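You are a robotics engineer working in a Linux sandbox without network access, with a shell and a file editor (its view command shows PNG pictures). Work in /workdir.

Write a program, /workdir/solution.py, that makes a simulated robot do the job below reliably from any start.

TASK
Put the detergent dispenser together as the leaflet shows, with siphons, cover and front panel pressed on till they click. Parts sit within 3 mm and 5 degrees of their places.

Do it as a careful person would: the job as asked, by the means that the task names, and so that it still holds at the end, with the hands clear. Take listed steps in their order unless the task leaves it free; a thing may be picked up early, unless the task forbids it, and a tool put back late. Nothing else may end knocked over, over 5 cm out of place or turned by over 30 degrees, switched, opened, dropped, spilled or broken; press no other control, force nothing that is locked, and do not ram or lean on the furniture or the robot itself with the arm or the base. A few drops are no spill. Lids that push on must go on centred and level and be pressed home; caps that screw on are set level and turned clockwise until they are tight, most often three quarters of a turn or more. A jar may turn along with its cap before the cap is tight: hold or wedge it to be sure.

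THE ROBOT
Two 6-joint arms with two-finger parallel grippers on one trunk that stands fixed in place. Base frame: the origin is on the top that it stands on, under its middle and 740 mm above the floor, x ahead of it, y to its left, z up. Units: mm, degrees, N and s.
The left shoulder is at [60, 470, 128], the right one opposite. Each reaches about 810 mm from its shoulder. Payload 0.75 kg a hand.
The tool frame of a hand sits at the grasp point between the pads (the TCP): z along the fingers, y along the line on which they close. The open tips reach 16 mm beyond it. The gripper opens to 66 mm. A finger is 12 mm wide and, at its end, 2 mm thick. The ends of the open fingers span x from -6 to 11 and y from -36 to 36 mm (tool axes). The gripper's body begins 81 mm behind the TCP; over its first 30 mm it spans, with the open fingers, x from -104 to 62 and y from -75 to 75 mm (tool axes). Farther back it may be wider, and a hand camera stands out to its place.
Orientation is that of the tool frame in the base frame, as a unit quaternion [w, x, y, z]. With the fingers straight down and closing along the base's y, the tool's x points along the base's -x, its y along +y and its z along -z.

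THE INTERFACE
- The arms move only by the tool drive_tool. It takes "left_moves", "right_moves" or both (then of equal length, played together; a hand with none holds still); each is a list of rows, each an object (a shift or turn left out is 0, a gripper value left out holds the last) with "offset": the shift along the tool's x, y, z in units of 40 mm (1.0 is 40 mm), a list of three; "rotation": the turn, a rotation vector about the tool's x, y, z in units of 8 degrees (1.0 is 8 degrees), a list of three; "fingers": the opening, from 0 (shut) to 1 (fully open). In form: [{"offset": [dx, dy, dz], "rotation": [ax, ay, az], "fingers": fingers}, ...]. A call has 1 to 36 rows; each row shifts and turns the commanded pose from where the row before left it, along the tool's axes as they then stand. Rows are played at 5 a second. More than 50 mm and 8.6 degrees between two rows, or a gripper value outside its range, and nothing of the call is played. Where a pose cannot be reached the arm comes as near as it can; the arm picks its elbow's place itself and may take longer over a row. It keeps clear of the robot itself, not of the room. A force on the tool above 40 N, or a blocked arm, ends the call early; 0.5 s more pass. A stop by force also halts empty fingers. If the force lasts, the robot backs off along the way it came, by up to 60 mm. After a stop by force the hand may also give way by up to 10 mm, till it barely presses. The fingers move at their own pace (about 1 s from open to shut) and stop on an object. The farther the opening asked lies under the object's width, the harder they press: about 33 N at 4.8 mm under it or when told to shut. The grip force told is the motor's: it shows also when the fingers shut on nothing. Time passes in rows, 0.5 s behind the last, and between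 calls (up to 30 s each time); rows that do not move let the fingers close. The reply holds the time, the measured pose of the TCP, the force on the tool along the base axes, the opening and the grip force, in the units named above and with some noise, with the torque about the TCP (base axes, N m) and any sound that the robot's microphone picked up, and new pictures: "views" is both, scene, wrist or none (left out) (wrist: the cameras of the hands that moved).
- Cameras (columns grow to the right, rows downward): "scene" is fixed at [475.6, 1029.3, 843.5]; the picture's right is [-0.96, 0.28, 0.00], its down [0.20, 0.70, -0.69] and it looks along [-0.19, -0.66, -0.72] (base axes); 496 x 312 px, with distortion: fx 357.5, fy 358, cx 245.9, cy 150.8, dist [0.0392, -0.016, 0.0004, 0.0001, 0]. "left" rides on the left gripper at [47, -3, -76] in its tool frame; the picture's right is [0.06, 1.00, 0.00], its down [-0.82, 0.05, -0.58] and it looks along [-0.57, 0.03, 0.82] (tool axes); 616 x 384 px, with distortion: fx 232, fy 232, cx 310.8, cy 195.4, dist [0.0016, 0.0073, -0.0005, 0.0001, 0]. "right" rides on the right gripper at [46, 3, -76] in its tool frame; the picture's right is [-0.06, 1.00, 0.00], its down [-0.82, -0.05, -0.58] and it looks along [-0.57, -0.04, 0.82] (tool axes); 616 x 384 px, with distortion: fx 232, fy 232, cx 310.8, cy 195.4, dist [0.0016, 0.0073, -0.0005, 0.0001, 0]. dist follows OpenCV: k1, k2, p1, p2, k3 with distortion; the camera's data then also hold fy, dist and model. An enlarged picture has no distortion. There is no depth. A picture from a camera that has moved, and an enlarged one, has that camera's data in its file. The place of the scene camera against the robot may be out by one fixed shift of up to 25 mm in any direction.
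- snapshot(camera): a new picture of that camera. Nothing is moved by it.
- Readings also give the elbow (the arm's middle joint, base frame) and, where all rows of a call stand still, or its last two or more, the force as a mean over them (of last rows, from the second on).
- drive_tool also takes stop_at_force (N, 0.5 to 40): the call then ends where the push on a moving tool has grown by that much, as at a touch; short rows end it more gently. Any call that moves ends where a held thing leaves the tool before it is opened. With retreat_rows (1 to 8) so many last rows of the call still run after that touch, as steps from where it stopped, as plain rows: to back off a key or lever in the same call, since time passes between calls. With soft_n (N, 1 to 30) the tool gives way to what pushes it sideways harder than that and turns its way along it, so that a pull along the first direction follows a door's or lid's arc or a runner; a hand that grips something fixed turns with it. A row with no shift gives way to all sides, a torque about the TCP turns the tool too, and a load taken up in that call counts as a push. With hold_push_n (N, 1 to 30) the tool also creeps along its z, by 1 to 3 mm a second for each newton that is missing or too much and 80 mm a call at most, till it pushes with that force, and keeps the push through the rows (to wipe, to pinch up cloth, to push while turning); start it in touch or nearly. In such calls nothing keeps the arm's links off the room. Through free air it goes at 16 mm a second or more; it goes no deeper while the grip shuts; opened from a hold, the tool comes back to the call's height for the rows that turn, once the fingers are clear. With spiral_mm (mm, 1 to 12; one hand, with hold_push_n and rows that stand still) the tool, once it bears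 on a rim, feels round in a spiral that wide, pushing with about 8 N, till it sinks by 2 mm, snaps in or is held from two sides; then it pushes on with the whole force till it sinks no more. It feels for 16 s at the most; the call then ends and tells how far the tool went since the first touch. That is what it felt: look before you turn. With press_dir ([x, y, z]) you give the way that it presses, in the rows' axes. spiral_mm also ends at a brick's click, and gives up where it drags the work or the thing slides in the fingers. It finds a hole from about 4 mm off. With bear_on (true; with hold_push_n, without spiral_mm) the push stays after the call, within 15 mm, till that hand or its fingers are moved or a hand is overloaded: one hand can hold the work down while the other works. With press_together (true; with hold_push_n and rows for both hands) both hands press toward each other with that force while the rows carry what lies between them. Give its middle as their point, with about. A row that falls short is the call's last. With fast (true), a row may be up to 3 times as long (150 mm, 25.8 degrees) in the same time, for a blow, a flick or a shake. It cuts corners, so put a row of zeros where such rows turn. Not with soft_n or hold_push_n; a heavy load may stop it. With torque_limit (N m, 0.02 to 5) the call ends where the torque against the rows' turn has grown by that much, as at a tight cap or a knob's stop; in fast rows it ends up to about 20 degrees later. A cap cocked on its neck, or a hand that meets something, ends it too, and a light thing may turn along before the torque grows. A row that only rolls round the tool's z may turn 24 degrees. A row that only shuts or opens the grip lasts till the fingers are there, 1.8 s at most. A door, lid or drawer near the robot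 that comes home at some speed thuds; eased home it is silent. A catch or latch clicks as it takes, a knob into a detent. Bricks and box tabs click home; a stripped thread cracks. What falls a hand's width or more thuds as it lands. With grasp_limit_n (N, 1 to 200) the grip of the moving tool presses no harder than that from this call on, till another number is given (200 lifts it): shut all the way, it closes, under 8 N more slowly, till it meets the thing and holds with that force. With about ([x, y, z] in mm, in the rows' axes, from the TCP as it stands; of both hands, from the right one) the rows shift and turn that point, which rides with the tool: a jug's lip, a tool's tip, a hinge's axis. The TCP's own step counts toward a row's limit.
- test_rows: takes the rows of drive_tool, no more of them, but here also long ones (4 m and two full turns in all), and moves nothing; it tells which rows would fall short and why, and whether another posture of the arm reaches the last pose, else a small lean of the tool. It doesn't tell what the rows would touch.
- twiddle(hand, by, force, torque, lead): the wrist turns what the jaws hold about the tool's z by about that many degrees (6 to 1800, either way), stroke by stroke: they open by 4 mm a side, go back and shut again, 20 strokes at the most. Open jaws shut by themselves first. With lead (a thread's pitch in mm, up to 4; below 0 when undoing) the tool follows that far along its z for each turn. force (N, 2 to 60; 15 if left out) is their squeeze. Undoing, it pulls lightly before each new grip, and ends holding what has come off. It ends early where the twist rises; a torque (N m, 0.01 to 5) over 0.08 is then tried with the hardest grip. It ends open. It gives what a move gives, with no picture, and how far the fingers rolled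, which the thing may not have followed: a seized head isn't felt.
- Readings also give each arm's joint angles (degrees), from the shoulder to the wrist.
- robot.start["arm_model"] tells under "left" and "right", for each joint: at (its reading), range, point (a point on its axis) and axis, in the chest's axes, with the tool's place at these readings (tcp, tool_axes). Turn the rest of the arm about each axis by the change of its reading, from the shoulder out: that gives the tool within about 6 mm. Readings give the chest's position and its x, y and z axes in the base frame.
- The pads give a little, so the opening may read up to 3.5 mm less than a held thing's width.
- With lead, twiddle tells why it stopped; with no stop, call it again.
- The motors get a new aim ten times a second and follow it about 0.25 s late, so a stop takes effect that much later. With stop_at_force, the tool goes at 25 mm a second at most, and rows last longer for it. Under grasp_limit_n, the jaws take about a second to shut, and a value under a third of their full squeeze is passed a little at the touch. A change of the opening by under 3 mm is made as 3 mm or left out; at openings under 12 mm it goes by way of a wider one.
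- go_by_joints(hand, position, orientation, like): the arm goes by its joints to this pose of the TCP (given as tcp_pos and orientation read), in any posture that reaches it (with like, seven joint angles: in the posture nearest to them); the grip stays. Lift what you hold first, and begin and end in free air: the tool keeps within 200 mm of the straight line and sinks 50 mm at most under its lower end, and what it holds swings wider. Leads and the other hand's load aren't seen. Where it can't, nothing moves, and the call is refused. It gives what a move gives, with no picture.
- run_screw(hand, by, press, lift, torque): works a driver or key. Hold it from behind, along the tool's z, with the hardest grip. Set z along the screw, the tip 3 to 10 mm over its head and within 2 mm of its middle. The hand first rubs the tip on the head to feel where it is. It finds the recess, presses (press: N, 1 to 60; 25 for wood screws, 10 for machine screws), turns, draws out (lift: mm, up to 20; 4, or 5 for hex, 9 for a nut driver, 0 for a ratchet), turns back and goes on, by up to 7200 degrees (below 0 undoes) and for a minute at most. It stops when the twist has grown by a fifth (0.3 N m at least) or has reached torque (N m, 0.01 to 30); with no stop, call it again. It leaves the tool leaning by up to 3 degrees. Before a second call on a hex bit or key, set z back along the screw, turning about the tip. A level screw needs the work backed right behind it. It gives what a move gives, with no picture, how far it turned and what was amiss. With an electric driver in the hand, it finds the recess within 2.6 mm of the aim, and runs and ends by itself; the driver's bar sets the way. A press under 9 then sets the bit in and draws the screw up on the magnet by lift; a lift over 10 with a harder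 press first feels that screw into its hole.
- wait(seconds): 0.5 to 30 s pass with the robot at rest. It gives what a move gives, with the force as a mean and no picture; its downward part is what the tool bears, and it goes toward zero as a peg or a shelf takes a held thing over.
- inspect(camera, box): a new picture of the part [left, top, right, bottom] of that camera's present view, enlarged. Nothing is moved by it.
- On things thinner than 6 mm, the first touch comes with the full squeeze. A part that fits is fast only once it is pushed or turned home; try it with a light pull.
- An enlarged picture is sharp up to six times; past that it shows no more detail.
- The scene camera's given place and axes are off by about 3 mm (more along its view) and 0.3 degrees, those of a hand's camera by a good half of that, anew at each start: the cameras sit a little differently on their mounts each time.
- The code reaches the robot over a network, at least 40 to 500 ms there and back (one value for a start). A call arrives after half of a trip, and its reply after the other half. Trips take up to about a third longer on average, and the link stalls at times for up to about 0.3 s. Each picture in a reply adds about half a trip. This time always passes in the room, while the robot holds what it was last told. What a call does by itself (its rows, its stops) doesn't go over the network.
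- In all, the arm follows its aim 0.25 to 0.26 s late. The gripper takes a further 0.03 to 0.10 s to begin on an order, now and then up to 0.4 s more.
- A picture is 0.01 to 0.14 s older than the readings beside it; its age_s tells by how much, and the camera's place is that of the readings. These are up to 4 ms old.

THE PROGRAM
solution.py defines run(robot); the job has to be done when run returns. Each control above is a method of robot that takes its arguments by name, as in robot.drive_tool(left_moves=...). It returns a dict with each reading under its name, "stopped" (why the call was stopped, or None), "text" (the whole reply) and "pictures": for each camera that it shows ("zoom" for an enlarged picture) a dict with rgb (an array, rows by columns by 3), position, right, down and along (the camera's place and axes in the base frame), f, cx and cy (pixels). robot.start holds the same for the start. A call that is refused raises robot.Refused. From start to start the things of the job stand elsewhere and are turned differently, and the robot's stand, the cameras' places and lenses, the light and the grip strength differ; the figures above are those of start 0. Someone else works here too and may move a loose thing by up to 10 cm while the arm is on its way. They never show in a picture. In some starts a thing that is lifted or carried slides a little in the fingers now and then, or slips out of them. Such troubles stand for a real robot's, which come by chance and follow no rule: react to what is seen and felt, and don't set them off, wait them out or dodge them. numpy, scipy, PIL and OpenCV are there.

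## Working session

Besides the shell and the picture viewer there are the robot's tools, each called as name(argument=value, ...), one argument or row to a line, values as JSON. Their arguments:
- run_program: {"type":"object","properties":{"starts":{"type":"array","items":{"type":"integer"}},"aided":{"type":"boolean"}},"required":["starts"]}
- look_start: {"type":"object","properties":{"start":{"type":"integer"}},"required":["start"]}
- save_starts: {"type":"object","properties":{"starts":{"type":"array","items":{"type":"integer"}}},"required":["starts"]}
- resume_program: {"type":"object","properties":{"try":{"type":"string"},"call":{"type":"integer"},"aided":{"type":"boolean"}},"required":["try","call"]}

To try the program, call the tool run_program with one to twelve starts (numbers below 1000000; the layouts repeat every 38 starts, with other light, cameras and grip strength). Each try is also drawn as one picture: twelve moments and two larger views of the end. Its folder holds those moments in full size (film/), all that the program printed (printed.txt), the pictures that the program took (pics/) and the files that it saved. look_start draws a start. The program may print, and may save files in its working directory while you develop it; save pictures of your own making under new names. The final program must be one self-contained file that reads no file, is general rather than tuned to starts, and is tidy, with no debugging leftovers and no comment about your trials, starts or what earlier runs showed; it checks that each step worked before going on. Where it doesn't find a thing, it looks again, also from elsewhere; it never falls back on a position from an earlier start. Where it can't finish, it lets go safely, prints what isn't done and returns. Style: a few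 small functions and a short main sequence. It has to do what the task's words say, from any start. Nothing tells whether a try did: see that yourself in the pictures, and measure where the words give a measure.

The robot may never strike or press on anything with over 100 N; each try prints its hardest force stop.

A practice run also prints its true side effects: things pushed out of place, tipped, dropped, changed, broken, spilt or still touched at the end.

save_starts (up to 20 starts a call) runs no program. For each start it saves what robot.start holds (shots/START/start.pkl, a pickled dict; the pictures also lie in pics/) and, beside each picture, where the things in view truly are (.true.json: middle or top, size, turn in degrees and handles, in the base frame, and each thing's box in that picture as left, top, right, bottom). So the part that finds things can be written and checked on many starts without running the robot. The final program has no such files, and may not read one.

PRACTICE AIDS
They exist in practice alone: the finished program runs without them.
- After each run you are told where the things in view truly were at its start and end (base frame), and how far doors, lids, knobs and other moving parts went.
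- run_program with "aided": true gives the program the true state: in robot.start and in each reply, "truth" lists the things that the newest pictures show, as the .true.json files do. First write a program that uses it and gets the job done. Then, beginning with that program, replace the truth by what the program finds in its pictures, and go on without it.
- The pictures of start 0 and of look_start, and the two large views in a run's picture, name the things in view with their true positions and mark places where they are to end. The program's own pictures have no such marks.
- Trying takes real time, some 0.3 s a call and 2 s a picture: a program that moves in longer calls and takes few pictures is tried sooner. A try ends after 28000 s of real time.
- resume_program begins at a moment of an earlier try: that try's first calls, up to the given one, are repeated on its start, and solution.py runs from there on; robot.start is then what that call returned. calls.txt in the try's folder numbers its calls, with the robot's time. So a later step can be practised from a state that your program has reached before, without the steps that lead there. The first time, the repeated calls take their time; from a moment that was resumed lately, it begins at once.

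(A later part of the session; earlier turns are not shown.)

```bash
cd /workdir; cat src/d_parts.py src/e_plan.py
```

```text
# ---------------------------------------------------------------- the things of the job
# The work frame has its origin on the table under the tray's middle; x points to the inserts, y to the back wall.

DECK, FLOOR, RIM = 11.4, 15.4, 63.3  # heights of the board's top and of the tray's floor and rim
X, Y, Z = np.eye(3)


def mirrored(boxes, axis):
    """The boxes together with their mirror images."""
    boxes = np.array(boxes, float).reshape(-1, 3, 2)
    images = boxes.copy()
    images[:, axis] = -boxes[:, axis, ::-1]
    return list(np.vstack([boxes, images]).reshape(-1, 6))


def moved(boxes, x, y):
    return [np.add(box, (x, x, y, y, 0, 0)) for box in boxes]


def rectangle(x0, x1, y0, y1, z):
    return [(x0, y0, z), (x1, y0, z), (x1, y1, z), (x0, y1, z), (x0, y0, z)]


TRAY = Shape(
    mirrored([(82.4, 85.2, -100, 100, DECK, RIM), (84, 89.5, -89.3, 100, 49, 51.5)], 0)
    + mirrored([(-85.2, 85.2, 97.3, 100, DECK, RIM)], 1) + [(-85.2, 85.2, -100, 100, DECK, FLOOR)]
    + moved(mirrored(mirrored([(2, 5, 91.3, 99, 14, 51)], 0), 1), 8, 0) + mirrored([(-84, -76.5, 2, 5, 14, 51)], 1)
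    + mirrored([(28.2, 64, 15.3, 18.2, 14, 25.3), (28.2, 64, 71.8, 74.7, 14, 25.3)], 1)
    + mirrored(moved(mirrored([(5.5, 10, -112.5, -99, 23.5, 45.3)], 0) + [(-10, 10, -112.5, -109.9, 23.5, 45.3)], 55, 0), 0),
    marks=[rectangle(18.1, 73.9, y - 7.9, y + 7.9, FLOOR + 0.2) for y in (-45, 45)], pale=True)
BOARD = Shape(
    [(-350, 350, -174.5, 124.5, 0, 11)] + mirrored([(85.3, 94, -30, 30, 5, 18)], 0) + mirrored([(-30, 30, 100.2, 109, 5, 18)], 1)
    + moved(mirrored([(2, 9, -25, 25, 5, 23)], 0), -155.5, -5)
    + moved(mirrored(mirrored([(2, 9, 58.2, 82.2, 5, 23)], 0), 1), -225.5, -5))
DIVIDER = Shape([(-96.7, 96.7, -1.55, 1.55, 0, 48)] + mirrored([(2, 5.1, -7.5, 7.5, 3, 36)], 0), pale=True)
BAFFLE = Shape([(-43.7, 43.7, -1.5, 1.5, 0, 38), (-13.9, 13.9, -1.5, 1.5, 30, 54)], pale=True)
INSERT = Shape(
    mirrored([(32.2, 34.9, -25.9, 25.9, 0, 40)], 0) + mirrored([(-34.9, 34.9, 23.2, 25.9, 0, 40)], 1) + [(-34.9, 34.9, -25.9, 25.9, 0, 2.5)],
    marks=[circle(2.8, 30)], pale=True, trim=4, rounding=lambda p, t: 0 if norm(p[:2]) < 10 else 4 if p[2] < 1 or t[2] else 1.1)
SIPHON = Shape([], hidden=[(-7, 7, -7, 7, 0, 35)], tube=(8, 0, 35))
COVER = Shape(
    mirrored([(23.9, 39.2, -100.1, 100.1, 5, 7.4)], 0) + mirrored([(-39.2, 39.2, 66, 100.1, 5, 7.4)], 1)
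    + [(-39.2, 39.2, -44.2, 44.2, 5, 7.4), (-19.8, 19.8, -5.8, 5.8, 6, 25)], hidden=[(-20, 20, -40, 40, 0, 6)], pale=True)
PANEL = Shape(
    [(-95.1, 95.1, -15.6, 0, 0, 72)] + mirrored([(47.1, 63, -1, 12.8, 34.1, 44), (50, 60.1, 4.6, 10.7, 19, 35)], 0),
    pale=True, rounding=lambda p, t: 1.2 * (p[1] < 0.1))

FINGER = np.array([(16, 6, 0, 2), (-31, 21, 3, 24), (-50, 30, 5, 26), (-72, 21, 5, 26)], float)  # z, half width, inside, outside
HAND = Shape([(-28, 28, -75, 75, -100, -73), (28, 64, -12, 8, -89, -68), (-106, -58, -29, 29, -142, -96), (-38, 30, -35, 35, -230, -86)])


def pinches(point, closing, approach, width, room, tilts=(0,), gap=7.0, cost=0.0):
    """Grips on a point, tilted about the closing line, whose tips go at most room beyond it: (pose, width, opening, cost)."""
    grips = []
    for tilt, side in itertools.product(tilts, (1, -1)):
        z, y, a = turn(closing, tilt)[:3, :3] @ approach, side * closing, np.radians(tilt)
        tip = point + z * (room - 6 * abs(np.sin(a))) / np.cos(a)
        grips.append((pose(tip - 16 * z, np.c_[np.cross(y, z), y, z]), width, min(FULLY_OPEN, width + 2 * gap), cost))
    return grips


class Part:
    """A loose part. Its own frame is upright as it goes in, from entry mm above its goal.

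    turns are the yaws that look the same; rests are the ways in which it may be put down, lies the further ways
    in which it may be found; it may be let go drop mm above its goal; push is where it is pressed till it clicks."""

    def __init__(self, name, shape, colour, goal, entry, grips, turns=(0, 180), rests=(), lies=(), drop=0, push=None, holder=None, seat=None):
        self.name, self.shape, self.colour, self.goal, self.entry = name, shape, colour, goal, entry
        self.turns, self.rests, self.drop, self.push, self.holder, self.seat = [turn("z", a) for a in turns], rests, drop, push, holder, seat
        self.grips, self.widths, self.openings, self.costs = map(np.array, zip(*[(S @ T, *more) for S in self.turns for T, *more in grips]))
        self.lies, self.middle = [*rests, *lies], shape.boxes.min(0)[:, 0] / 2 + shape.boxes.max(0)[:, 1] / 2
        self.twin = shift(*self.middle * (1, 0, 1)) @ turn("y", 180) @ shift(*self.middle * (-1, 0, -1))  # the other way up
        self.pose, self.sure, self.moved, self.clicked, self.done = None, False, False, False, False

    def resting(self, T):
        """T raised or lowered so that the part stands on the board."""
        return shift(0, 0, DECK - apply(T, self.shape.hull)[:, 2].min()) @ T

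    def alike(self, A, B):
        near = norm(apply(A, self.middle) - apply(B, self.middle)) < 8
        return near and any(norm(between(A @ S, B)[3:]) < 20 for S in self.turns)

    def miss(self, T):
        """The step from the goal to this pose."""
        step = min((between(self.goal @ S, T) for S in self.turns), key=lambda step: norm(step[3:]))
        return step * (1, 1, 1, 1, 1, self.shape.tube is None)


def leaflet():
    """The parts in the order in which they go in."""
    flips = (0, 20, -20, 37, -37, 45, -45, 53, -53)
    upright, lying = np.eye(4), turn("x", 90)
    parts = [
        Part("long divider", DIVIDER, "pale", shift(8, 0, FLOOR) @ turn("z", 90), 55,
             pinches((18, 0, 41), Y, -Z, 3, 10) + pinches((0, 4.5, 26), X, -Y, 10, 2.3, flips, cost=2),
             rests=[lying], lies=[turn("x", 60), turn("x", 35), upright], drop=20, holder=shift(-225.5, -5, DECK) @ turn("z", 90)),
        Part("liquid baffle", BAFFLE, "teal", shift(-38, 0, FLOOR), 55,
             pinches((0, 0, 47), Y, -Z, 3, 10), lies=[lying, upright], holder=shift(-155.5, -5, DECK) @ turn("z", 90))]
    places = (("bleach", "yellow", 45), ("softener", "blue", -45))
    parts += [Part(name + " insert", INSERT, colour, shift(46, y, FLOOR), 55,
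                   pinches((0, 0, 33), Y, -Z, 52, 9) + pinches((0, 24.6, 33), Y, -Z, 2.5, 9, gap=6, cost=2), rests=[upright])
              for name, colour, y in places]
    parts += [Part(name + " siphon", SIPHON, colour, shift(46, y, FLOOR + 4), 34,
                   pinches((0, 0, 29), Y, -Z, 16, 7, gap=6) + pinches((0, 0, 25), X, -Y, 16, 6, flips, gap=6, cost=1),
                   turns=range(0, 360, 30), rests=[upright, lying], push=(0, 0, 35), seat=insert)
              for (name, colour, y), insert in zip(places, parts[2:])]
    return parts + [
        Part("cover", COVER, "pale", shift(46, 0, RIM - 5), 14,
             pinches((0, 0, 18), Y, -Z, 12, 7), rests=[upright], push=(0, 0, 25)),
        Part("front panel", PANEL, "pale", shift(0, -114, DECK), 44,
             pinches((0, -7.8, 63), Y, -Z, 15.6, 10, gap=5)
             + [g for x in (55, -55) for g in pinches((x, 6.4, 39), X, -Y, 16, 5.4, flips, cost=2)],
             turns=(0,), rests=[upright, lying], lies=[turn("x", -90)], push=(0, -7.8, 72))]


# ---------------------------------------------------------------- planning

CELL, ORIGIN, CELLS = 1.5, np.array([-640.0, -620.0]), (760, 900)
HOVER = 50.0  # how far back from a grip the hand stops to look


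@functools.cache
def finger_points(opening):
    """Points round both fingers, denser toward the tips."""
    points = []
    for z in (16, 12, 8, 3, -3, -10, -18, -26, -34, -42, -50):
        half, inside, outside = (np.interp(-z, -FINGER[:, 0], FINGER[:, k]) for k in (1, 2, 3))
        for x, y in itertools.product(np.linspace(-half, half, int(half / 2.6) + 2), (inside, outside)):
            points += [(x, y + opening / 2, z), (x, -y - opening / 2, z)]
    return np.array(points)


class Terrain:
    """A map of the heights of everything that stands about."""

    def __init__(self, things, arm):
        x, y = np.meshgrid(*(ORIGIN[k] + CELL * np.arange(CELLS[1 - k]) for k in (0, 1)))
        heights = np.clip((y - 135) * 1.4, 0, 290) * (np.abs(x) < 290)  # the leaflet leans away behind the board
        trunk = apply(arm.base, -SHOULDERS["left"])
        for (a, b, _), radius, top in ((trunk, 45, 900), (trunk, 95, 40), (arm.base[:3, 3], 75, 260), (arm.base[:3, 3], 160, 40)):
            heights = np.maximum(heights, top * (np.hypot(x - a, y - b) < radius))
        for shape, T in things:
            points = apply(T, shape.cloud(1.4))
            np.maximum.at(heights, self.cells(points), points[:, 2])
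        self.near, self.wide = (cv2.dilate(heights, cv2.getStructuringElement(cv2.MORPH_ELLIPSE, (n, n))) for n in (3, 15))

    @staticmethod
    def cells(points):
        return tuple(np.clip(np.rint((points[..., k] - ORIGIN[k]) / CELL), 0, CELLS[1 - k] - 1).astype(int) for k in (1, 0))

    def gap(self, poses, points, wide=True):
        """For each pose, the least height of these points over the map."""
        gaps = [np.zeros(0)]
        for k in range(0, len(poses), 500):
            p = points @ poses[k:k + 500, :3, :3].transpose(0, 2, 1) + poses[k:k + 500, None, :3, 3]
            gaps.append((p[..., 2] - (self.wide if wide else self.near)[self.cells(p)]).min(1))
        return np.concatenate(gaps)

    def grip_costs(self, arm, part, places):
        """How awkward each grip is with the part at each of these places; inf where it can't be done."""
        tools = np.asarray(places)[:, None] @ part.grips
        back = tools @ shift(0, 0, -HOVER)
        freedom = np.min([arm.freedom(T) for T in (tools, back, shift(0, 0, 75) @ tools)], axis=0)
        costs = np.where((freedom > 2) & (tools[..., 2, 2] < -0.45), 8 / np.maximum(freedom, 2), np.inf)
        costs += 2 * (1 + tools[..., 2, 2]) + 3 * np.abs(tools[..., 2, 1]) + norm(tools[..., :2, 3] - arm.base[:2, 3], axis=-1) / 400
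        body = np.min([self.gap(T[np.isfinite(costs)], HAND.cloud(16)) for T in (tools, back)], axis=0)
        costs[np.isfinite(costs)] += np.where(body > 4, 8 / np.maximum(body, 4), np.inf)
        for opening in np.unique(part.openings):
            chosen = np.isfinite(costs) & (part.openings == opening)
            points = np.vstack([finger_points(opening), finger_points(opening - 8)[:40]])
            tips = np.min([self.gap(tools[chosen] @ shift(0, 0, -d), points, wide=False) for d in (0, 12, 28)], axis=0)
            costs[chosen] += np.where(tips > 0.3, 0.5 * (self.gap(tools[chosen], points) < 0.3), np.inf)
        return costs + part.costs / 2

    def spots(self, part, rests):
        """Free places on the board where the part can be put down in one of these ways."""
        rng = np.random.default_rng(0)
        turns = np.array([part.resting(turn("z", a) @ rest @ shift(*-part.middle)) for rest in rests for a in range(0, 360, 15)])
        places = turns[rng.integers(len(turns), size=8000)]
        places[:, :2, 3] += rng.uniform((-330, -150), (330, 100), (8000, 2))
        core = (0.7 * part.shape.corners + 0.3 * part.middle) @ places[:, :3, :3].transpose(0, 2, 1) + places[:, None, :3, 3]
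        places = places[(np.abs(core[..., :2] - (0, -25)) < (342, 142)).all((1, 2))]
        return places[self.gap(places, part.shape.cloud(10)) > -0.2][:60000 // len(part.grips)]

    def plan(self, arm, part):
        """The next move: which grip to take, where to put the part, and whether that is its goal.

        A part that can't go straight in is first turned or stood up at free spots."""
        raises = np.repeat([0, part.drop], len(part.turns))
        places = np.array([shift(0, 0, h) @ part.goal @ S for h, S in zip(raises, part.turns * 2)])
        costs = self.grip_costs(arm, part, places) + (raises[:, None] > 0)
        now = self.grip_costs(arm, part, [part.pose])[0]
        if (now + costs).min() > 12:
            spots = self.spots(part, part.rests)
            detour = sum(norm(spots[:, :2, 3] - T[:2, 3], axis=1) for T in (part.pose, part.goal))[:, None] / 1000
            there, to_go = self.grip_costs(arm, part, spots) + detour, costs.min(0)
            for _ in range(3):
                via = there + (there + to_go).min(1, keepdims=True, initial=np.inf) + 3
                to_go = np.minimum(to_go, via.min(0, initial=np.inf))
            places, costs = np.vstack([places, spots]), np.vstack([costs, via])
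        place, grip = np.unravel_index(np.argmin(now + costs), costs.shape)
        if not np.isfinite(now[grip] + costs[place, grip]):
            raise Trouble(f"the {part.name} lies where it can't be gripped")
        return grip, places[place], place < len(raises)

    def route(self, arm, target, load):
        """Joint angles that lead to the target: straight up, across and straight down, as low as is clear."""
        points = np.vstack([HAND.cloud(16), finger_points(round(arm.width))[::3], load])
        ends, best = np.array([arm.tool, target]), None
        for lifts in sorted(itertools.product((0, 25, 50, 80, 120, 170), repeat=2), key=sum):
            up, down = (np.array([shift(0, 0, h) @ T for h in np.linspace(0, lift, lift // 15 + 1)]) for T, lift in zip(ends, lifts))
            if min(arm.freedom(up[1:]).min(initial=1), arm.freedom(down).min()) >= 0:
                a, b = arm.joints(up[-1]), arm.joints(down[-1])
                across = np.linspace(a, b, int(np.abs(a - b).max() / 2.5) + 2)
                gap = self.gap(np.array([arm.base @ forward(q + arm.zero) for q in across]), points).min()
                if best is None or gap > best[0]:
                    best = gap, [*arm.joints(up[1:]), *arm.joints(down[::-1])]
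                if gap > 22:
                    break
        if best is None or best[0] < 3:
            raise Trouble("there is no clear way for the hand")
        return best[1]

    def viewpoints(self, arm, point, distance):
        """Tool poses from which the camera sees the point past the fingers, the most convenient first."""
        aims = [turn("z", 90) @ DOWN @ turn("y", off) @ shift(*-arm.mount[:3, 3]) for off in (7, 15, 24)]
        leans = [(0, 0)] + [(lean, way) for lean in (12, 24, 36, 48) for way in range(0, 360, 45)]
        tools = np.array([shift(*point) @ turn("z", way) @ turn("x", lean) @ turn("z", spin - way) @ shift(0, 0, distance) @ aim
                          for lean, way in leans for spin in range(0, 360, 45) for aim in aims])
        tools = tools[(arm.freedom(tools) > 6) & (self.gap(tools, np.vstack([HAND.cloud(16), finger_points(FULLY_OPEN)])) > 35)]
        steepness = unit((tools @ arm.mount)[:, :3, 3] - point)[:, 2]
        return tools[np.argsort(np.degrees(np.arccos(steepness.clip(0, 1))) + 0.1 * np.abs(arm.joints(tools) - arm.q).sum(1))]
```

```bash
cd /workdir; cat src/f_see.py
```

```text
# ---------------------------------------------------------------- seeing

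def finger_hulls(arm):
    """The corners of the convex pieces of an arm's fingers, a little generous."""
    return [apply(arm.tool, [(x * (half + 2), side * (arm.width / 2 + y), z + 1) for z, half, inside, outside in FINGER[k:k + 2]
                             for x in (1, -1) for y in (inside - 0.7, outside + 1.5)]) for k in range(3) for side in (1, -1)]


def colour_mask(view, colour, balance=True):
    """The pixels of a colour; the board serves as a grey card."""
    rgb, grey = cv2.GaussianBlur(view.rgb, (0, 0), 0.8), np.full(3, 90.0)
    px = view.project([(x, y, DECK) for x in range(-340, 341, 8) for y in range(-170, 121, 8) if abs(x) > 110 or y < -125])
    if balance and view.shows(px).sum() > 60:
        grey = np.percentile(view.read(rgb, px[view.shows(px)][None])[0], 35, axis=0) + 1
    hue, saturation, value = cv2.split(cv2.cvtColor(np.clip(rgb * (grey.mean() / grey), 0, 255).astype(np.uint8), cv2.COLOR_RGB2HSV))
    if colour == "pale":
        mask = (saturation < 45) & (value > 1.3 * grey.mean() + 8)
    else:
        bands = {"yellow": [(16, 34, 160), (20, 34, 115)][:1 + balance], "teal": [(70, 96, 80)], "blue": [(98, 122, 95)]}[colour]
        mask = np.any([(hue >= low) & (hue <= high) & (saturation > least) & (value > 25) for low, high, least in bands], axis=0)
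    return mask.astype(np.uint8) * view.free


def outline_in(view, points):
    return cv2.convexHull(view.project(points).astype(np.float32))


def centroid(polygon):
    m = cv2.moments(polygon)
    return np.array([m["m10"], m["m01"]]) / m["m00"] if m["m00"] > 0 else polygon[0, 0]


def blobs(mask, least=25):
    """The convex outlines of a mask's patches."""
    contours = cv2.findContours(mask, cv2.RETR_EXTERNAL, cv2.CHAIN_APPROX_SIMPLE)[0]
    return [cv2.convexHull(c).astype(np.float32) for c in contours if cv2.contourArea(c) > least]


def tray_guesses(view):
    """Where the tray would be if a blue and a yellow patch were its labels, the likeliest first."""
    def labels(colour):
        flat = [view.at_height(blob[:, 0], FLOOR)[:, :2].astype(np.float32) for blob in blobs(colour_mask(view, colour, balance=False))]
        sizes = [norm(np.log((np.sort(cv2.minAreaRect(p)[1]) + 1) / (16, 56))) for p in flat]
        return [(size, centroid(p[:, None])) for size, p in zip(sizes, flat) if size < 0.8]
    pairs = [(s + t + 3 * abs(np.log(norm(b - a) / 90 + 1e-3)), a, b) for s, a in labels("blue") for t, b in labels("yellow")]
    return [shift(*(a + b) / 2, 0) @ turn("z", heading(b - a) - 90) @ shift(-46, 0, 0)
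            for odd, a, b in sorted(pairs, key=lambda pair: pair[0])[:3] if odd < 2]


def patches(view, colour, known):
    """The patches of a colour on and round the board, apart from the tray and these known parts: for each its
    convex outline, and which of its corners are cut off by something."""
    clear = view.free.copy()
    labels = [rectangle(16, 76, y - 10, y + 10, FLOOR) for y in (-45, 45)]
    for points in [apply(p.pose, p.shape.hull) for p in known if p.colour == colour] + ([TRAY.corners] if colour == "pale" else labels):
        cv2.fillConvexPoly(clear, outline_in(view, points).astype(np.int32), 0)
    mask = cv2.morphologyEx(colour_mask(view, colour) & clear, cv2.MORPH_OPEN, np.ones((3, 3), np.uint8))
    for part in known:
        cv2.fillConvexPoly(clear, outline_in(view, apply(part.pose, part.shape.hull)).astype(np.int32), 0)
    clear, table = cv2.erode(clear, np.ones((7, 7), np.uint8)), outline_in(view, [(x, y, DECK) for x in (-520, 520) for y in (-300, 150)])
    return [(blob, clear[tuple(blob[:, 0, ::-1].T.astype(int))] == 0) for blob in blobs(mask)
            if cv2.pointPolygonTest(table, centroid(blob).tolist(), False) > 0]


def part_guesses(view, blob, cut, part, count=4):
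    """Poses in which the part would have about this outline, the likeliest first."""
    rng, angles = np.random.default_rng(0), np.radians(np.arange(0, 360, 10))
    ways = np.array([np.cos(angles), np.sin(angles)])
    outline, whole = (blob[:, 0] @ ways).max(0), ~cut[(blob[:, 0] @ ways).argmax(0)]
    if whole.sum() < 14:
        return []
    tilts = Rotation.from_rotvec(rng.normal(size=(9000, 3)) * (1, 1, 0) * rng.choice((0, 4, 25), (9000, 1)), degrees=True)
    lies = np.array(part.lies)[rng.integers(len(part.lies), size=9000), :3, :3]
    axes = (Rotation.from_euler("z", rng.uniform(0, 360, 9000), degrees=True) * tilts).as_matrix() @ lies
    corners = (part.shape.hull - part.middle) @ axes.transpose(0, 2, 1)
    lifts = rng.choice((0, 0, 0, 5, 12, 25, 45), 9000)
    places = view.at_height(np.tile(centroid(blob), (9000, 1)), (DECK + lifts - corners[..., 2].min(1))[:, None])
    for _ in range(3):
        gaps = outline - (view.project(places[:, None] + corners) @ ways).max(1)
        places = view.at_height(view.project(places) + gaps[:, whole] @ np.linalg.pinv(ways[:, whole]), places[:, 2:])
    misfit = np.sqrt((np.where(whole, gaps, gaps.clip(0)) ** 2).mean(1))
    misfit = misfit * norm(places - view.camera[:3, 3], axis=1) / view.f + tilts.magnitude() * 2 + lifts / 25
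    chosen = []
    for k in np.argsort(misfit)[:300]:
        T = pose(places[k], axes[k]) @ shift(*-part.middle)
        if misfit[k] < 2 + 0.04 * np.ptp(part.shape.corners) and len(chosen) < count and not any(part.alike(T, other) for other in chosen):
            chosen.append(T)
    return chosen


def fit_part(views, part, guess, spread, others, loose=False):
    """Fits a part about its own middle; spread is given in the axes of the work frame or as a 6 x 6 factor.

    A loose part is drawn onto the board or table as far as the pictures leave its height open."""
    middle = shift(*part.middle)
    fit = Fit(views, [(part.shape, inv(middle))], guess @ middle, spread, others)
    points = apply(fit.pose @ inv(middle), part.shape.cloud(4) if part.shape.tube is None else part.shape.hull)
    fit.afloat = (points[:, 2] - DECK * BOARD.contains(points * (1, 1, 0) + Z)).min()
    if loose and abs(fit.afloat) < 8:
        pull = fit.covariance[:, 2] / (fit.covariance[2, 2] + (0.08 + np.ptp(points, axis=0).max() / 700) ** 2)
        fit.pose = nudged(fit.pose, -fit.afloat * pull)
    fit.pose, fit.score = fit.pose @ inv(middle), fit.match - 1.2 / np.sqrt(fit.seen + 1)
    return fit


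def stray_edges(view, part, T, others):
    """The length of the sharp edges inside a part's outline that are none of its own, as a share of its own."""
    inside = cv2.fillConvexPoly(np.zeros_like(view.free), outline_in(view, apply(T, part.shape.hull)).astype(np.int32), 1) & view.free
    own = view.project(view.visible_edges(part.shape, T, others, 9999)[0])
    scale = view.f / norm(apply(T, part.middle) - view.camera[:3, 3])
    for px in own:
        cv2.circle(inside, px.round().astype(int), int(2 + 1.3 * scale), 0, -1)
    edges = cv2.Canny(cv2.GaussianBlur(view.planes[..., 0] * 0.75, (0, 0), 1).astype(np.uint8), 20, 45) > 0
    return (edges & inside).sum() / (max(2, 1.5 * scale) * (len(own) + 1))


def recognise(parts, views, newest):
    """Gives the missing parts their poses where a guess from the newest views holds in two or more views.

    Returns the points at which a part seems to lie that only one view shows."""
    known, missing, found = [p for p in parts if p.pose is not None], [p for p in parts if p.pose is None], []
    others = [(TRAY, np.eye(4)), (BOARD, np.eye(4))] + [(p.shape, p.pose) for p in known]
    for part in missing:
        guesses = [T for T in [part.holder] if T is not None] + [shift(0, 0, h) @ part.goal for h in (0, 15, 30) if part.moved]
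        for view in newest:
            guesses += [T for patch in patches(view, part.colour, known) for T in part_guesses(view, *patch, part)]
        for T in guesses:
            showing = [view for view in views if view.shows(view.project(apply(T, part.shape.cloud(10)))).mean() > 0.6][-4:]
            fit = fit_part(showing, part, T, np.array([7, 7, 7, 6, 6, 4.0]), others, loose=True)
            if fit.score > 0.3 and fit.afloat > -8:
                stray = np.mean([stray_edges(view, part, fit.pose, others) for view in showing]) if part.colour == "pale" else 0
                found.append((fit.score - stray - min(0.1, abs(fit.afloat) / 80), part, fit.pose, len(showing)))
    found = sorted([f for f in found if f[0] > 0.28], key=lambda f: -f[0])
    for _, part, T, count in found:
        inside = apply(T, part.shape.cloud(10))
        clash = max(p.shape.contains(apply(inv(p.pose), inside), 6 if p.colour == part.colour else -1).mean() if p.pose is not None else 0 for p in parts)
        if part.pose is None and count > 1 and clash < 0.3:
            part.pose, part.sure = T, part.shape.tube is None
    return [apply(T, part.middle) for _, part, T, count in found if part.pose is None and count == 1]


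def bore_contrast(view, part, z):
    """How sharply the brightness steps round the ring where a tube's end face would have its bore."""
    angles, radii = np.meshgrid(np.radians(np.arange(0, 360, 6)), np.arange(3.5, 6.6, 0.3))
    face = np.stack([radii * np.cos(angles), radii * np.sin(angles), z + 0 * radii], -1)
    grey = np.log(view.read(view.planes[..., 0], view.project(apply(part.pose, face))))
    return np.median(np.ptp(grey, axis=0))


def turned_spread(T, spread):
    """A spread given along the axes of T, as a factor in the work frame."""
    return np.kron(np.eye(2), T[:3, :3]) @ np.diag(spread)


class Sight:
    """What is known of the scene, and the ways of looking at it."""

    def __init__(self, robot):
        self.arm, self.observer, self.parts = Arm(robot, "left"), Arm(robot, "right"), leaflet()
        self.carried, self.hold = None, np.eye(4)

    def things(self, but=None, fixed=False):
        return [(TRAY, np.eye(4)), (BOARD, np.eye(4))] + [
            (p.shape, p.pose) for p in self.parts if p is not but and p.pose is not None and p is not self.carried and (p.done or not fixed)]

    def terrain(self, but=None):
        return Terrain(self.things(but), self.arm)

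    def travel(self, target):
        load = np.zeros((0, 3)) if self.carried is None else apply(self.hold, self.carried.shape.cloud(10))
        if not self.arm.follow(self.terrain().route(self.arm, target, load)):
            raise Trouble("the arm was stopped on its way")

    def view(self, arm, points=None, margin=10):
        picture = arm.picture(points, margin)
        blind = finger_hulls(arm)
        if arm is self.observer and norm(self.arm.tool[:2, 3]) < 250:
            blind += finger_hulls(self.arm) + list(apply(self.arm.tool, HAND.corners).reshape(-1, 8, 3))
        return View(picture, arm.camera(), blind)

    def locate(self, arm, views, starts=40):
        """Corrects the arm's own place and its views by the tray and board, if they show; returns whether they did."""
        camera, H = arm.camera(), arm.sway()
        others = [(p.shape, self.arm.tool @ self.hold if p is self.carried else p.pose) for p in self.parts if p.pose is not None and not p.done]
        fit = Fit(views, [(shape, inv(camera) @ T) for shape, T in self.things(fixed=True)], camera,
                  np.linalg.cholesky(H @ arm.doubt @ H.T), others, starts)
        if fit.seen < 100 or fit.match < 0.38:
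            return False
        arm.learn(camera @ inv(fit.pose) @ camera, fit.covariance / fit.match ** 4)
        for view in views:
            view.camera = arm.camera()
        return True

    def find_tray(self):
        """Looks over the table until the tray is found; from then on the arms work in the tray's frame."""
        arm = self.arm
        for bearing, height in ((-45, 400), (-10, 400), (-80, 400), (-45, 330), (25, 400), (-28, 330), (-62, 330)):
            camera = shift(*SHOULDERS["left"][:2], height) @ turn("z", bearing) @ shift(245, 0, 0) @ turn("y", -10) @ DOWN
            arm.follow([arm.joints(camera @ shift(*-arm.mount[:3, 3]))])
            view, base = self.view(arm), arm.base
            for tray in tray_guesses(view):
                arm.base = inv(tray) @ base
                view.camera = arm.camera()
                if self.locate(arm, [view], starts=150):
                    arm.doubt = arm.doubt + np.diag([40, 40, 0, 0, 0, 8] + [0] * 6) ** 2 + UNSURE
                    return arm.learn(arm.camera(), np.diag([1.5, 1.5, 1, 0.25, 0.25, 0.15]) ** 2)
            arm.base = base
        raise Trouble("the tray was not found")

    def post_observer(self):
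        """Sets the right hand's camera where it sees the tray from the side."""
        arm = self.observer
        arm.base = self.arm.base @ shift(*SHOULDERS["right"] - SHOULDERS["left"])
        for x, y, z in ((500, 120, 330), (470, 105, 300), (520, 170, 360), (480, 200, 300)):
            tool = shift(x, y, z) @ turn("z", heading((-x, -y))) @ turn("y", -42) @ DOWN @ shift(*-arm.mount[:3, 3])
            if arm.freedom(tool) > 0:
                arm.follow([arm.joints(shift(0, 0, max(0, 330 - arm.tool[2, 3])) @ arm.tool), arm.joints(tool)])
                if self.locate(arm, [self.view(arm, TRAY.corners, 70)], starts=300):
                    return
        raise Trouble("the right hand's camera does not find the tray")

    def visit(self, tool):
        """Takes the camera to a viewpoint; returns whether it knows its place there."""
        arm = self.arm
        arm.grip(FULLY_OPEN)
        self.travel(tool)
        views = [self.view(arm)]
        if self.locate(arm, views):
            return True
        arm.doubt = arm.doubt + UNSURE
        return self.locate(arm, views, starts=300)

    def look_over(self, middle, reach, views):
        """Adds a view that shows as much as it can of a square area, from a side that is new."""
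        arm, ticks = self.arm, np.linspace(-reach, reach, 15)
        area = np.array([(middle[0] + x, middle[1] + y, 2 * DECK) for x in ticks for y in ticks])
        tools, here = self.terrain().viewpoints(arm, area.mean(0), 250 + reach), View(arm.lens, arm.camera(), finger_hulls(arm))
        earlier = np.array([view.shows(view.project(area)) for view in views]).reshape(-1, len(area))
        worth, ways = 0.5 ** earlier.sum(0), unit((tools @ arm.mount)[:, :3, 3] - area.mean(0))
        apart = [norm(ways - unit(view.camera[:3, 3] - area.mean(0)), axis=1) for view, shown in zip(views, earlier) if shown.mean() > 0.4]
        seen = np.array([here.shows(here.project(apply(arm.tool @ inv(T), area))) for T in tools]) @ worth / worth.sum()
        if self.visit(tools[np.argmax(seen + np.min(apart + [np.full(len(tools), 0.35)], axis=0) - 0.8 * (1 - ways[:, 2]) - np.linspace(0, 0.1, len(tools)))]):
            views.append(self.view(arm, area, 15))

    def search(self, wanted, *points):
        """Looks for the parts whose place is unknown, round these points and all over, till the wanted one is found."""
        board = [((230, -15), 140), ((-215, -15), 130), ((-350, -15), 110)]
        areas, views = [(p, 90) for p in points] + board, []
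        further = [((0, -15), 140)] + board + [((x, -200), 140) for x in (0, 280, -280)]
        while areas and len(views) < 30 and any(p.pose is None for p in self.parts):
            area, count = areas.pop(0), len(views)
            for _ in range(2):
                self.look_over(*area, views)
            hints = recognise(self.parts, views, views[count:])
            if hints and area[1] > 90:
                areas.insert(0, (hints[0], 90))
            if not areas and wanted.pose is None and further:
                areas = [further.pop(0)]
```

```bash
cd /workdir; cat src/g_do.py src/z_main.py; cat dev/hooks.py
```

```text
# ---------------------------------------------------------------- handling

LOOSE, FIRM = np.array([5, 5, 3, 3, 3, 4.0]), np.array([2, 2, 2, 1.5, 1.5, 1.5])  # how far a part may be off
GRIPPED = np.array([5, 1.5, 5, 1.5, 7, 1.5])  # the same between the fingers, in the tool's axes


class Worker(Sight):
    """Moves the parts with the left hand while the right hand's camera watches."""

    def measure(self, part, spread, *alternatives):
        """Looks at a part and corrects where it is; returns the hand camera's picture of it."""
        arm, carried = self.arm, part is self.carried
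        corners = apply(arm.tool @ self.hold if carried else part.pose, part.shape.corners)
        at_tray, views = np.all(np.abs(corners.mean(0)[:2]) < (110, 130)), []
        for eye in (arm, self.observer)[:1 + int(at_tray)]:
            views.append(self.view(eye, np.vstack([corners, TRAY.corners]) if at_tray else None, 20))
            self.locate(eye, views[-1:])
            if not at_tray or np.ptp(corners, axis=0).max() < 80:
                views[-1] = self.view(eye, corners, 25)
        guess, spread = (arm.tool @ self.hold, turned_spread(arm.tool, spread)) if carried else (part.pose, spread)
        fit = max((fit_part(views, part, T, spread, self.things(but=part), loose=not (carried or at_tray))
                   for T in (guess, *alternatives)), key=lambda fit: fit.score)
        if fit.score < 0.25:
            raise Trouble(f"the {part.name} isn't where it was expected")
        part.pose, self.hold = fit.pose, inv(arm.tool) @ fit.pose
        return views[0]

    def tell_ends(self, part):
        """Looks at the ends of a siphon to find the open one."""
        contrasts = {0: 0.14, 35: 0.14}
        for z in contrasts:
            end, outward = apply(part.pose, (0, 0, z)), part.pose[:3, 2] * (1 if z else -1)
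            if outward[2] > -0.5:
                tools = self.terrain().viewpoints(self.arm, end, 220)
                facing = unit((tools @ self.arm.mount)[:, :3, 3] - end) @ unit(outward + 0.9 * Z)
                self.visit(tools[np.argmax(facing - np.linspace(0, 0.04, len(tools)))])
                contrasts[z] = bore_contrast(self.measure(part, LOOSE), part, z)
        part.pose, part.sure = part.pose @ part.twin if contrasts[35] > contrasts[0] else part.pose, True

    def pick(self, part, grip):
        """Takes hold of a part; false if a close look shows that it lies otherwise than planned."""
        arm, expected = self.arm, part.pose
        arm.grip(FULLY_OPEN)
        self.travel(expected @ part.grips[grip] @ shift(0, 0, -HOVER))
        self.measure(part, LOOSE, *([expected @ part.twin] if part.colour == "pale" and abs(expected[2, 2]) < 0.8 else []))
        if not part.alike(expected, part.pose):
            return False
        tool, shallow = part.pose @ part.grips[grip], part.costs[grip] > 0
        arm.grip(part.openings[grip])
        arm.follow([arm.joints(tool @ shift(0, 0, -22))])
        arm.settle(tool @ shift(0, 0, -22), 1.5)
        left = arm.glide(tool @ shift(0, 0, 4 * shallow), tool[:3, 2], 8, 4 if shallow else 8)
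        if left > 10:
            raise Trouble(f"the fingers met something before the {part.name}")
        if left > 1.5:
            arm.follow([arm.joints(arm.tool @ shift(0, 0, -0.7))], 0)
        arm.grip(0)
        if not max(0.5, part.widths[grip] - 4) < arm.width < part.widths[grip] + 2.5:
            raise Trouble(f"the fingers missed the {part.name}")
        self.carried, self.hold, arm.holding, part.moved, part.clicked = part, inv(arm.tool) @ part.pose, True, True, False
        return True

    def let_go(self, wider=14):
        """Opens the fingers a little and draws them back."""
        arm = self.arm
        if self.carried:
            self.carried.pose = arm.tool @ self.hold
        self.carried, arm.holding = None, False
        arm.grip(arm.width + wider)
        back = np.array([arm.tool @ shift(0, 0, -d) for d in (4, 10, 20, 35, HOVER)])
        arm.follow(arm.joints(back[:1 + np.cumprod(arm.freedom(back[1:]) > 0).sum()]))

    def put_down(self, part, place, look=True):
        self.travel(shift(0, 0, 30) @ place @ inv(self.hold))
        if look:
            self.measure(part, GRIPPED)
        self.arm.settle(shift(0, 0, 12) @ place @ inv(self.hold), 2)
        self.arm.glide(shift(0, 0, -8) @ place @ inv(self.hold), -Z, 8)

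    def insert(self, part, place):
        """Lowers the held part into its place; where it catches, it is raised a little and lined up anew."""
        arm, height = self.arm, part.goal[2, 3] + part.entry - place[2, 3]
        self.travel(shift(0, 0, height + 6) @ place @ inv(self.hold))
        self.measure(part, GRIPPED)
        for attempt in range(10):
            aside = shift(*0.12 * attempt * np.array([np.cos(2.4 * attempt), np.sin(2.4 * attempt), 0]))
            arm.settle(shift(0, 0, height) @ place @ inv(self.hold), 1.2)
            self.measure(part, GRIPPED)
            tool, clicks = aside @ place @ inv(self.hold), arm.clicks
            arm.settle(shift(0, 0, height) @ tool, 0.7)
            height = arm.glide(shift(0, 0, -4) @ tool, -Z) - 4
            if part.push and height < 4 and arm.clicks == clicks:
                height = arm.glide(shift(0, 0, -8) @ tool, -Z, STRONGEST + min(attempt, 3) * 2, 1.5) - 8
            part.clicked = arm.clicks > clicks
            if part.clicked or (height < 2.5 and (not part.push or attempt > 3)):
                return
            height += 7
        raise Trouble(f"the {part.name} does not go in")

    def press(self, part):
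        """Presses the part home with the shut fingertips."""
        arm, clicks = self.arm, self.arm.clicks
        tools = np.array([shift(*apply(part.pose, part.push)) @ turn("z", a) @ DOWN @ shift(0, 0, -16) for a in range(0, 360, 90)])
        tool = tools[np.argmin(np.abs(arm.joints(tools) - arm.q).sum(1) + 999 * (arm.freedom(tools) < 3))]
        self.travel(shift(0, 0, 15) @ tool)
        arm.grip(0)
        arm.settle(shift(0, 0, 8) @ tool, 1.2)
        arm.glide(shift(0, 0, -14) @ tool, -Z, STRONGEST + 5, 3)
        part.clicked |= arm.clicks > clicks
        self.let_go(0)
        self.check(part)

    def check(self, part, *alternatives):
        """Looks where a part has come to rest."""
        self.arm.grip(FULLY_OPEN)
        self.measure(part, FIRM if alternatives else LOOSE, *alternatives)

    def move(self, part):
        """Brings the part one step nearer to its place."""
        if not part.sure:
            self.tell_ends(part)
        grip, place, final = self.terrain(part).plan(self.arm, part)
        if self.pick(part, grip):
            (self.insert if final else self.put_down)(part, place)
            self.let_go(part.openings[grip] - part.widths[grip] + 1)
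            self.check(part, *[shift(0, 0, part.goal[2, 3] - place[2, 3]) @ place] * int(final))

    def recover(self):
        """Frees the hand, putting down what it still holds, and forgets where the loose parts were."""
        arm, part = self.arm, self.carried
        with contextlib.suppress(Trouble):
            if arm.holding:
                terrain, now = self.terrain(), arm.tool @ self.hold
                spots = terrain.spots(part, [pose((0, 0, 0), now[:3, :3])])
                tools = spots @ inv(self.hold)
                good = (arm.freedom(shift(0, 0, 30) @ tools) > 3) & (terrain.gap(tools, HAND.cloud(16)) > 4) & (terrain.gap(tools, finger_points(FULLY_OPEN)) > -6)
                costs = np.abs(arm.joints(tools[good]) - arm.q).sum(1) + 0.5 * norm(spots[good, :2, 3] - (np.sign(now[0, 3]) * 210, -50), axis=1)
                if good.any():
                    self.put_down(part, spots[good][np.argmin(costs)], look=False)
        with contextlib.suppress(Trouble):
            self.let_go()
        for loose in self.parts:
            loose.pose = loose.pose if loose.done else None

    def install(self, part):
        """Gets a part into its place and checks it there; returns whether it is."""
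        last_seen = []
        for _ in range(16):
            try:
                if part.pose is None:
                    self.search(part, *last_seen)
                if part.pose is None:
                    return False
                miss = part.miss(part.pose)
                if norm(miss[:2]) > 2.6 or norm(miss[3:]) > 4.5 or miss[2] > (4 if part.push else 2.3):
                    self.move(part)
                elif part.push and not part.clicked:
                    self.press(part)
                else:
                    part.done = True
                    return True
            except Trouble as trouble:
                print(f"{part.name}: {trouble}; looking again")
                last_seen = [self.arm.tool[:3, 3]]
                self.recover()
        return False

    def withdraw(self):
        """Takes the hand up and away from the work."""
        with contextlib.suppress(Trouble):
            self.arm.grip(FULLY_OPEN)
            self.travel(self.terrain().viewpoints(self.arm, np.array([0, -15, RIM]), 300)[0])


def run(robot):
    worker = Worker(robot)
    parts = worker.parts
    try:
        worker.find_tray()
        worker.search(parts[0])
        worker.post_observer()
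        for part in parts:
            if part.seat:
                part.goal = shift(*apply(part.seat.pose, (0, 0, 20))[:2], part.goal[2, 3])
            if not worker.install(part):
                break
    except (Trouble, robot.Refused) as trouble:
        print(trouble)
        worker.recover()
    worker.withdraw()
    left = [part.name for part in parts if not part.done]
    print("Not done: " + ", ".join(left) if left else "The dispenser is put together.")
import pickle,time,sys,traceback,copy
np.set_printoptions(precision=2,suppress=True,linewidth=200)
LOG=open('log.txt','w');REC=[];T0=time.time();CALLS=[0];TRUTH={}
def say(*a): print('%4d %3.0fs'%(CALLS[0],time.time()-T0),*a,file=LOG,flush=True)
def ptxt(T): return '%s %s'%(T[:3,3].round(1),Rotation.from_matrix(T[:3,:3]).as_euler('ZYX',degrees=True).round(1))
def wrap(cls,name,after=None,before=None):
    f=getattr(cls,name) if not isinstance(cls,dict) else cls[name]
    def g(*a,**k):
        if before: before(*a,**k)
        r=f(*a,**k)
        if after: after(r,*a,**k)
        return r
    if isinstance(cls,dict): cls[name]=g
    else: setattr(cls,name,g)
class Spy:
    def __init__(s,rb): s.rb=rb;s.start=rb.start;s.Refused=rb.Refused
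    def __getattr__(s,n):
        def g(**k):
            r=getattr(s.rb,n)(**k);CALLS[0]+=1
            if r.get('stopped'): say('STOPPED',r['stopped'][:150])
            tail=r['text'].split('chest axes')[-1].split('\n')[1:] if n!='inspect' else []
            tail=[t for t in tail if not t.startswith(('stops so far','stopped','truth'))]
            if tail: say('TEXT',' | '.join(tail)[:250])
            for t in r.get('truth') or []: TRUTH[t['name']]=t
            return r
        return g
def shot(views,placed,tag):
    ims=[]
    for v in views:
        im=v.rgb[...,::-1].copy();im[v.free==0]=(im[v.free==0]*0.75+np.array([50,0,25])).astype(np.uint8)
        for i,(s,T) in enumerate(placed):
            p,t,b=v.visible_edges(s,T,placed[:i]+placed[i+1:],450)
            for x,y in np.rint(v.project(p)).astype(int):
                if 0<=y<im.shape[0] and 0<=x<im.shape[1]: im[y,x]=(0,0,255) if i==0 else (255,0,255)
        cv2.putText(im,'%d %s'%(CALLS[0],tag),(3,14),0,.45,(0,255,0),1);ims.append(im)
    for k,im in enumerate(ims): cv2.imwrite('v%04d_%s_%d.jpg'%(CALLS[0],tag.split()[0],k),im,[1,92])
_loc=Sight.locate
def locate(self,arm,views,starts=40):
    c=arm.camera();q=arm.q.copy();ok=_loc(self,arm,views,starts);f=LASTFIT[0]
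    say('locate',arm.hand[0],ok*'' or ('' if ok else 'FAILED'),'m%.2f n%d'%(f.match,f.seen),between(c,arm.camera()).round(1))
    if ok: REC.append(('cam',arm.hand,q,arm.camera(),f.covariance,arm.mount))
    if not ok or starts>40: shot(views,self.things(fixed=True),'locate %.2f'%f.match)
    return ok
Sight.locate=locate
LASTFIT=[None]
wrap(Fit,'__init__',lambda r,s,*a,**k:LASTFIT.__setitem__(0,s))
def after_fit(f,views,part,guess,spread,others,*a,**k):
    if sys._getframe(2).f_code.co_name in('recognise',): return
    say(' fit',part.name,'m%.2f n%d'%(f.match,f.seen),ptxt(f.pose),'step',between(guess,f.pose).round(1),'sd %.2f %.2f'%(f.doubt[:3].max(),f.doubt[3:].max()))
    shot(views,[(part.shape,f.pose)]+list(others),'fit %s %.2f'%(part.name,f.match))
wrap(globals(),'fit_part',after_fit)
def after_rec(r,parts,views,newest):
    say('  recognise hints',np.round(r),[p.name for p in parts if p.pose is None])
    SCANS.extend(newest)
    for v in newest: v.survey=True
SCANS=[]
wrap(globals(),'recognise',after_rec)
NAMES={'cover':'insert cover'}
def after_search(r,self,*a):
    for p in self.parts:
        if not p.done:
            t=truthW(self.arm,NAMES.get(p.name,p.name))
            say('FOUND',p.name,'--' if p.pose is None else '%s mid %s'%(ptxt(p.pose),apply(p.pose,p.middle).round(1)),'truth',t)
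    shot(SCANS,[(p.shape,p.pose) for p in self.parts if p.pose is not None],'search');SCANS.clear()
wrap(Sight,'search',after_search)
wrap(Sight,'view',lambda v,s,arm,*a,**k:(setattr(v,'call',CALLS[0]),setattr(v,'hand',arm.hand),setattr(v,'width',arm.width),setattr(v,'mount',arm.mount),VIEWS.append(v)))
VIEWS=[]
wrap(Arm,'settle',lambda r,s,T,*a,**k:say('  settled',between(T,s.tool)))
GL=[None,0]
def after_glide(r,s,T,w,*a,**k):
    tr=[m for m in REC[GL[1]:] if m[0]=='move']
    def lat(m):
        d=(m[6]-T)[:3,3];return d-(d@w)*w
    say('  glided left %.1f'%r,'off',between(T,s.tool).round(1),'w%.1f'%s.width,'latmax %.1f'%max([norm(lat(m)) for m in tr]+[0]),' '.join('%.1f:%.0f'%((T-m[6])[:3,3]@w,-m[5]@w) for m in tr[-7:]))
wrap(Arm,'glide',after_glide,lambda s,*a,**k:GL.__setitem__(slice(0,2),[s.tool,len(REC)]))
def truthW(arm,name):
    t=TRUTH.get(name)
    return None if t is None else (apply(pose((0,-25,0))@inv(pose(TRUTH['grey work board']['centre'][:2]+[0])@turn('z',TRUTH['grey work board']['yaw'])),t['centre']).round(1),t['yaw'],t['tilt'],t['foot_top_z'])
wrap(Arm,'grip',lambda r,s,o:o or say('  grip',o,'->',s.width))
def after_follow(r,s,path,*a,**k): REC.append(('move',CALLS[0],s.hand,np.array(path[-1]),s.q.copy(),s.force.copy(),s.tool,s.width,s.aim.copy()))
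wrap(Arm,'follow',after_follow)
wrap(Terrain,'plan',lambda r,s,arm,part,*a,**k:say('PLAN',part.name,'grip',r[0],ptxt(part.pose@part.grips[r[0]]),'to',ptxt(r[1]),r[2],'q',arm.joints(part.pose@part.grips[r[0]]).round(0),arm.joints(r[1]@part.grips[r[0]]).round(0)))
wrap(Worker,'install',lambda r,s,p:say('RESULT',p.name,r,'' if p.pose is None else p.miss(p.pose),p.clicked,truthW(s.arm,NAMES.get(p.name,p.name))))
wrap(globals(),'bore_contrast',lambda r,v,p,z:say('  bore',z,'%.3f'%r))
wrap(Trouble,'__init__',lambda r,s,*a:say('TROUBLE',*a))
def guarded(f):
    def g(robot):
        try: f(Spy(robot))
        except Exception: say(traceback.format_exc());print(traceback.format_exc()[-600:])
        finally:
            pickle.dump((REC,[dict(jpg=cv2.imencode('.png',v.rgb)[1],f=v.f,cx=v.centre[0],cy=v.centre[1],camera=v.camera,free=np.packbits(v.free),call=v.call,hand=v.hand,width=v.width,mount=v.mount,survey=getattr(v,'survey',False)) for v in VIEWS]),open('rec.pkl','wb'));say('end')
    return g
if 'run' in globals(): run=guarded(run)
```

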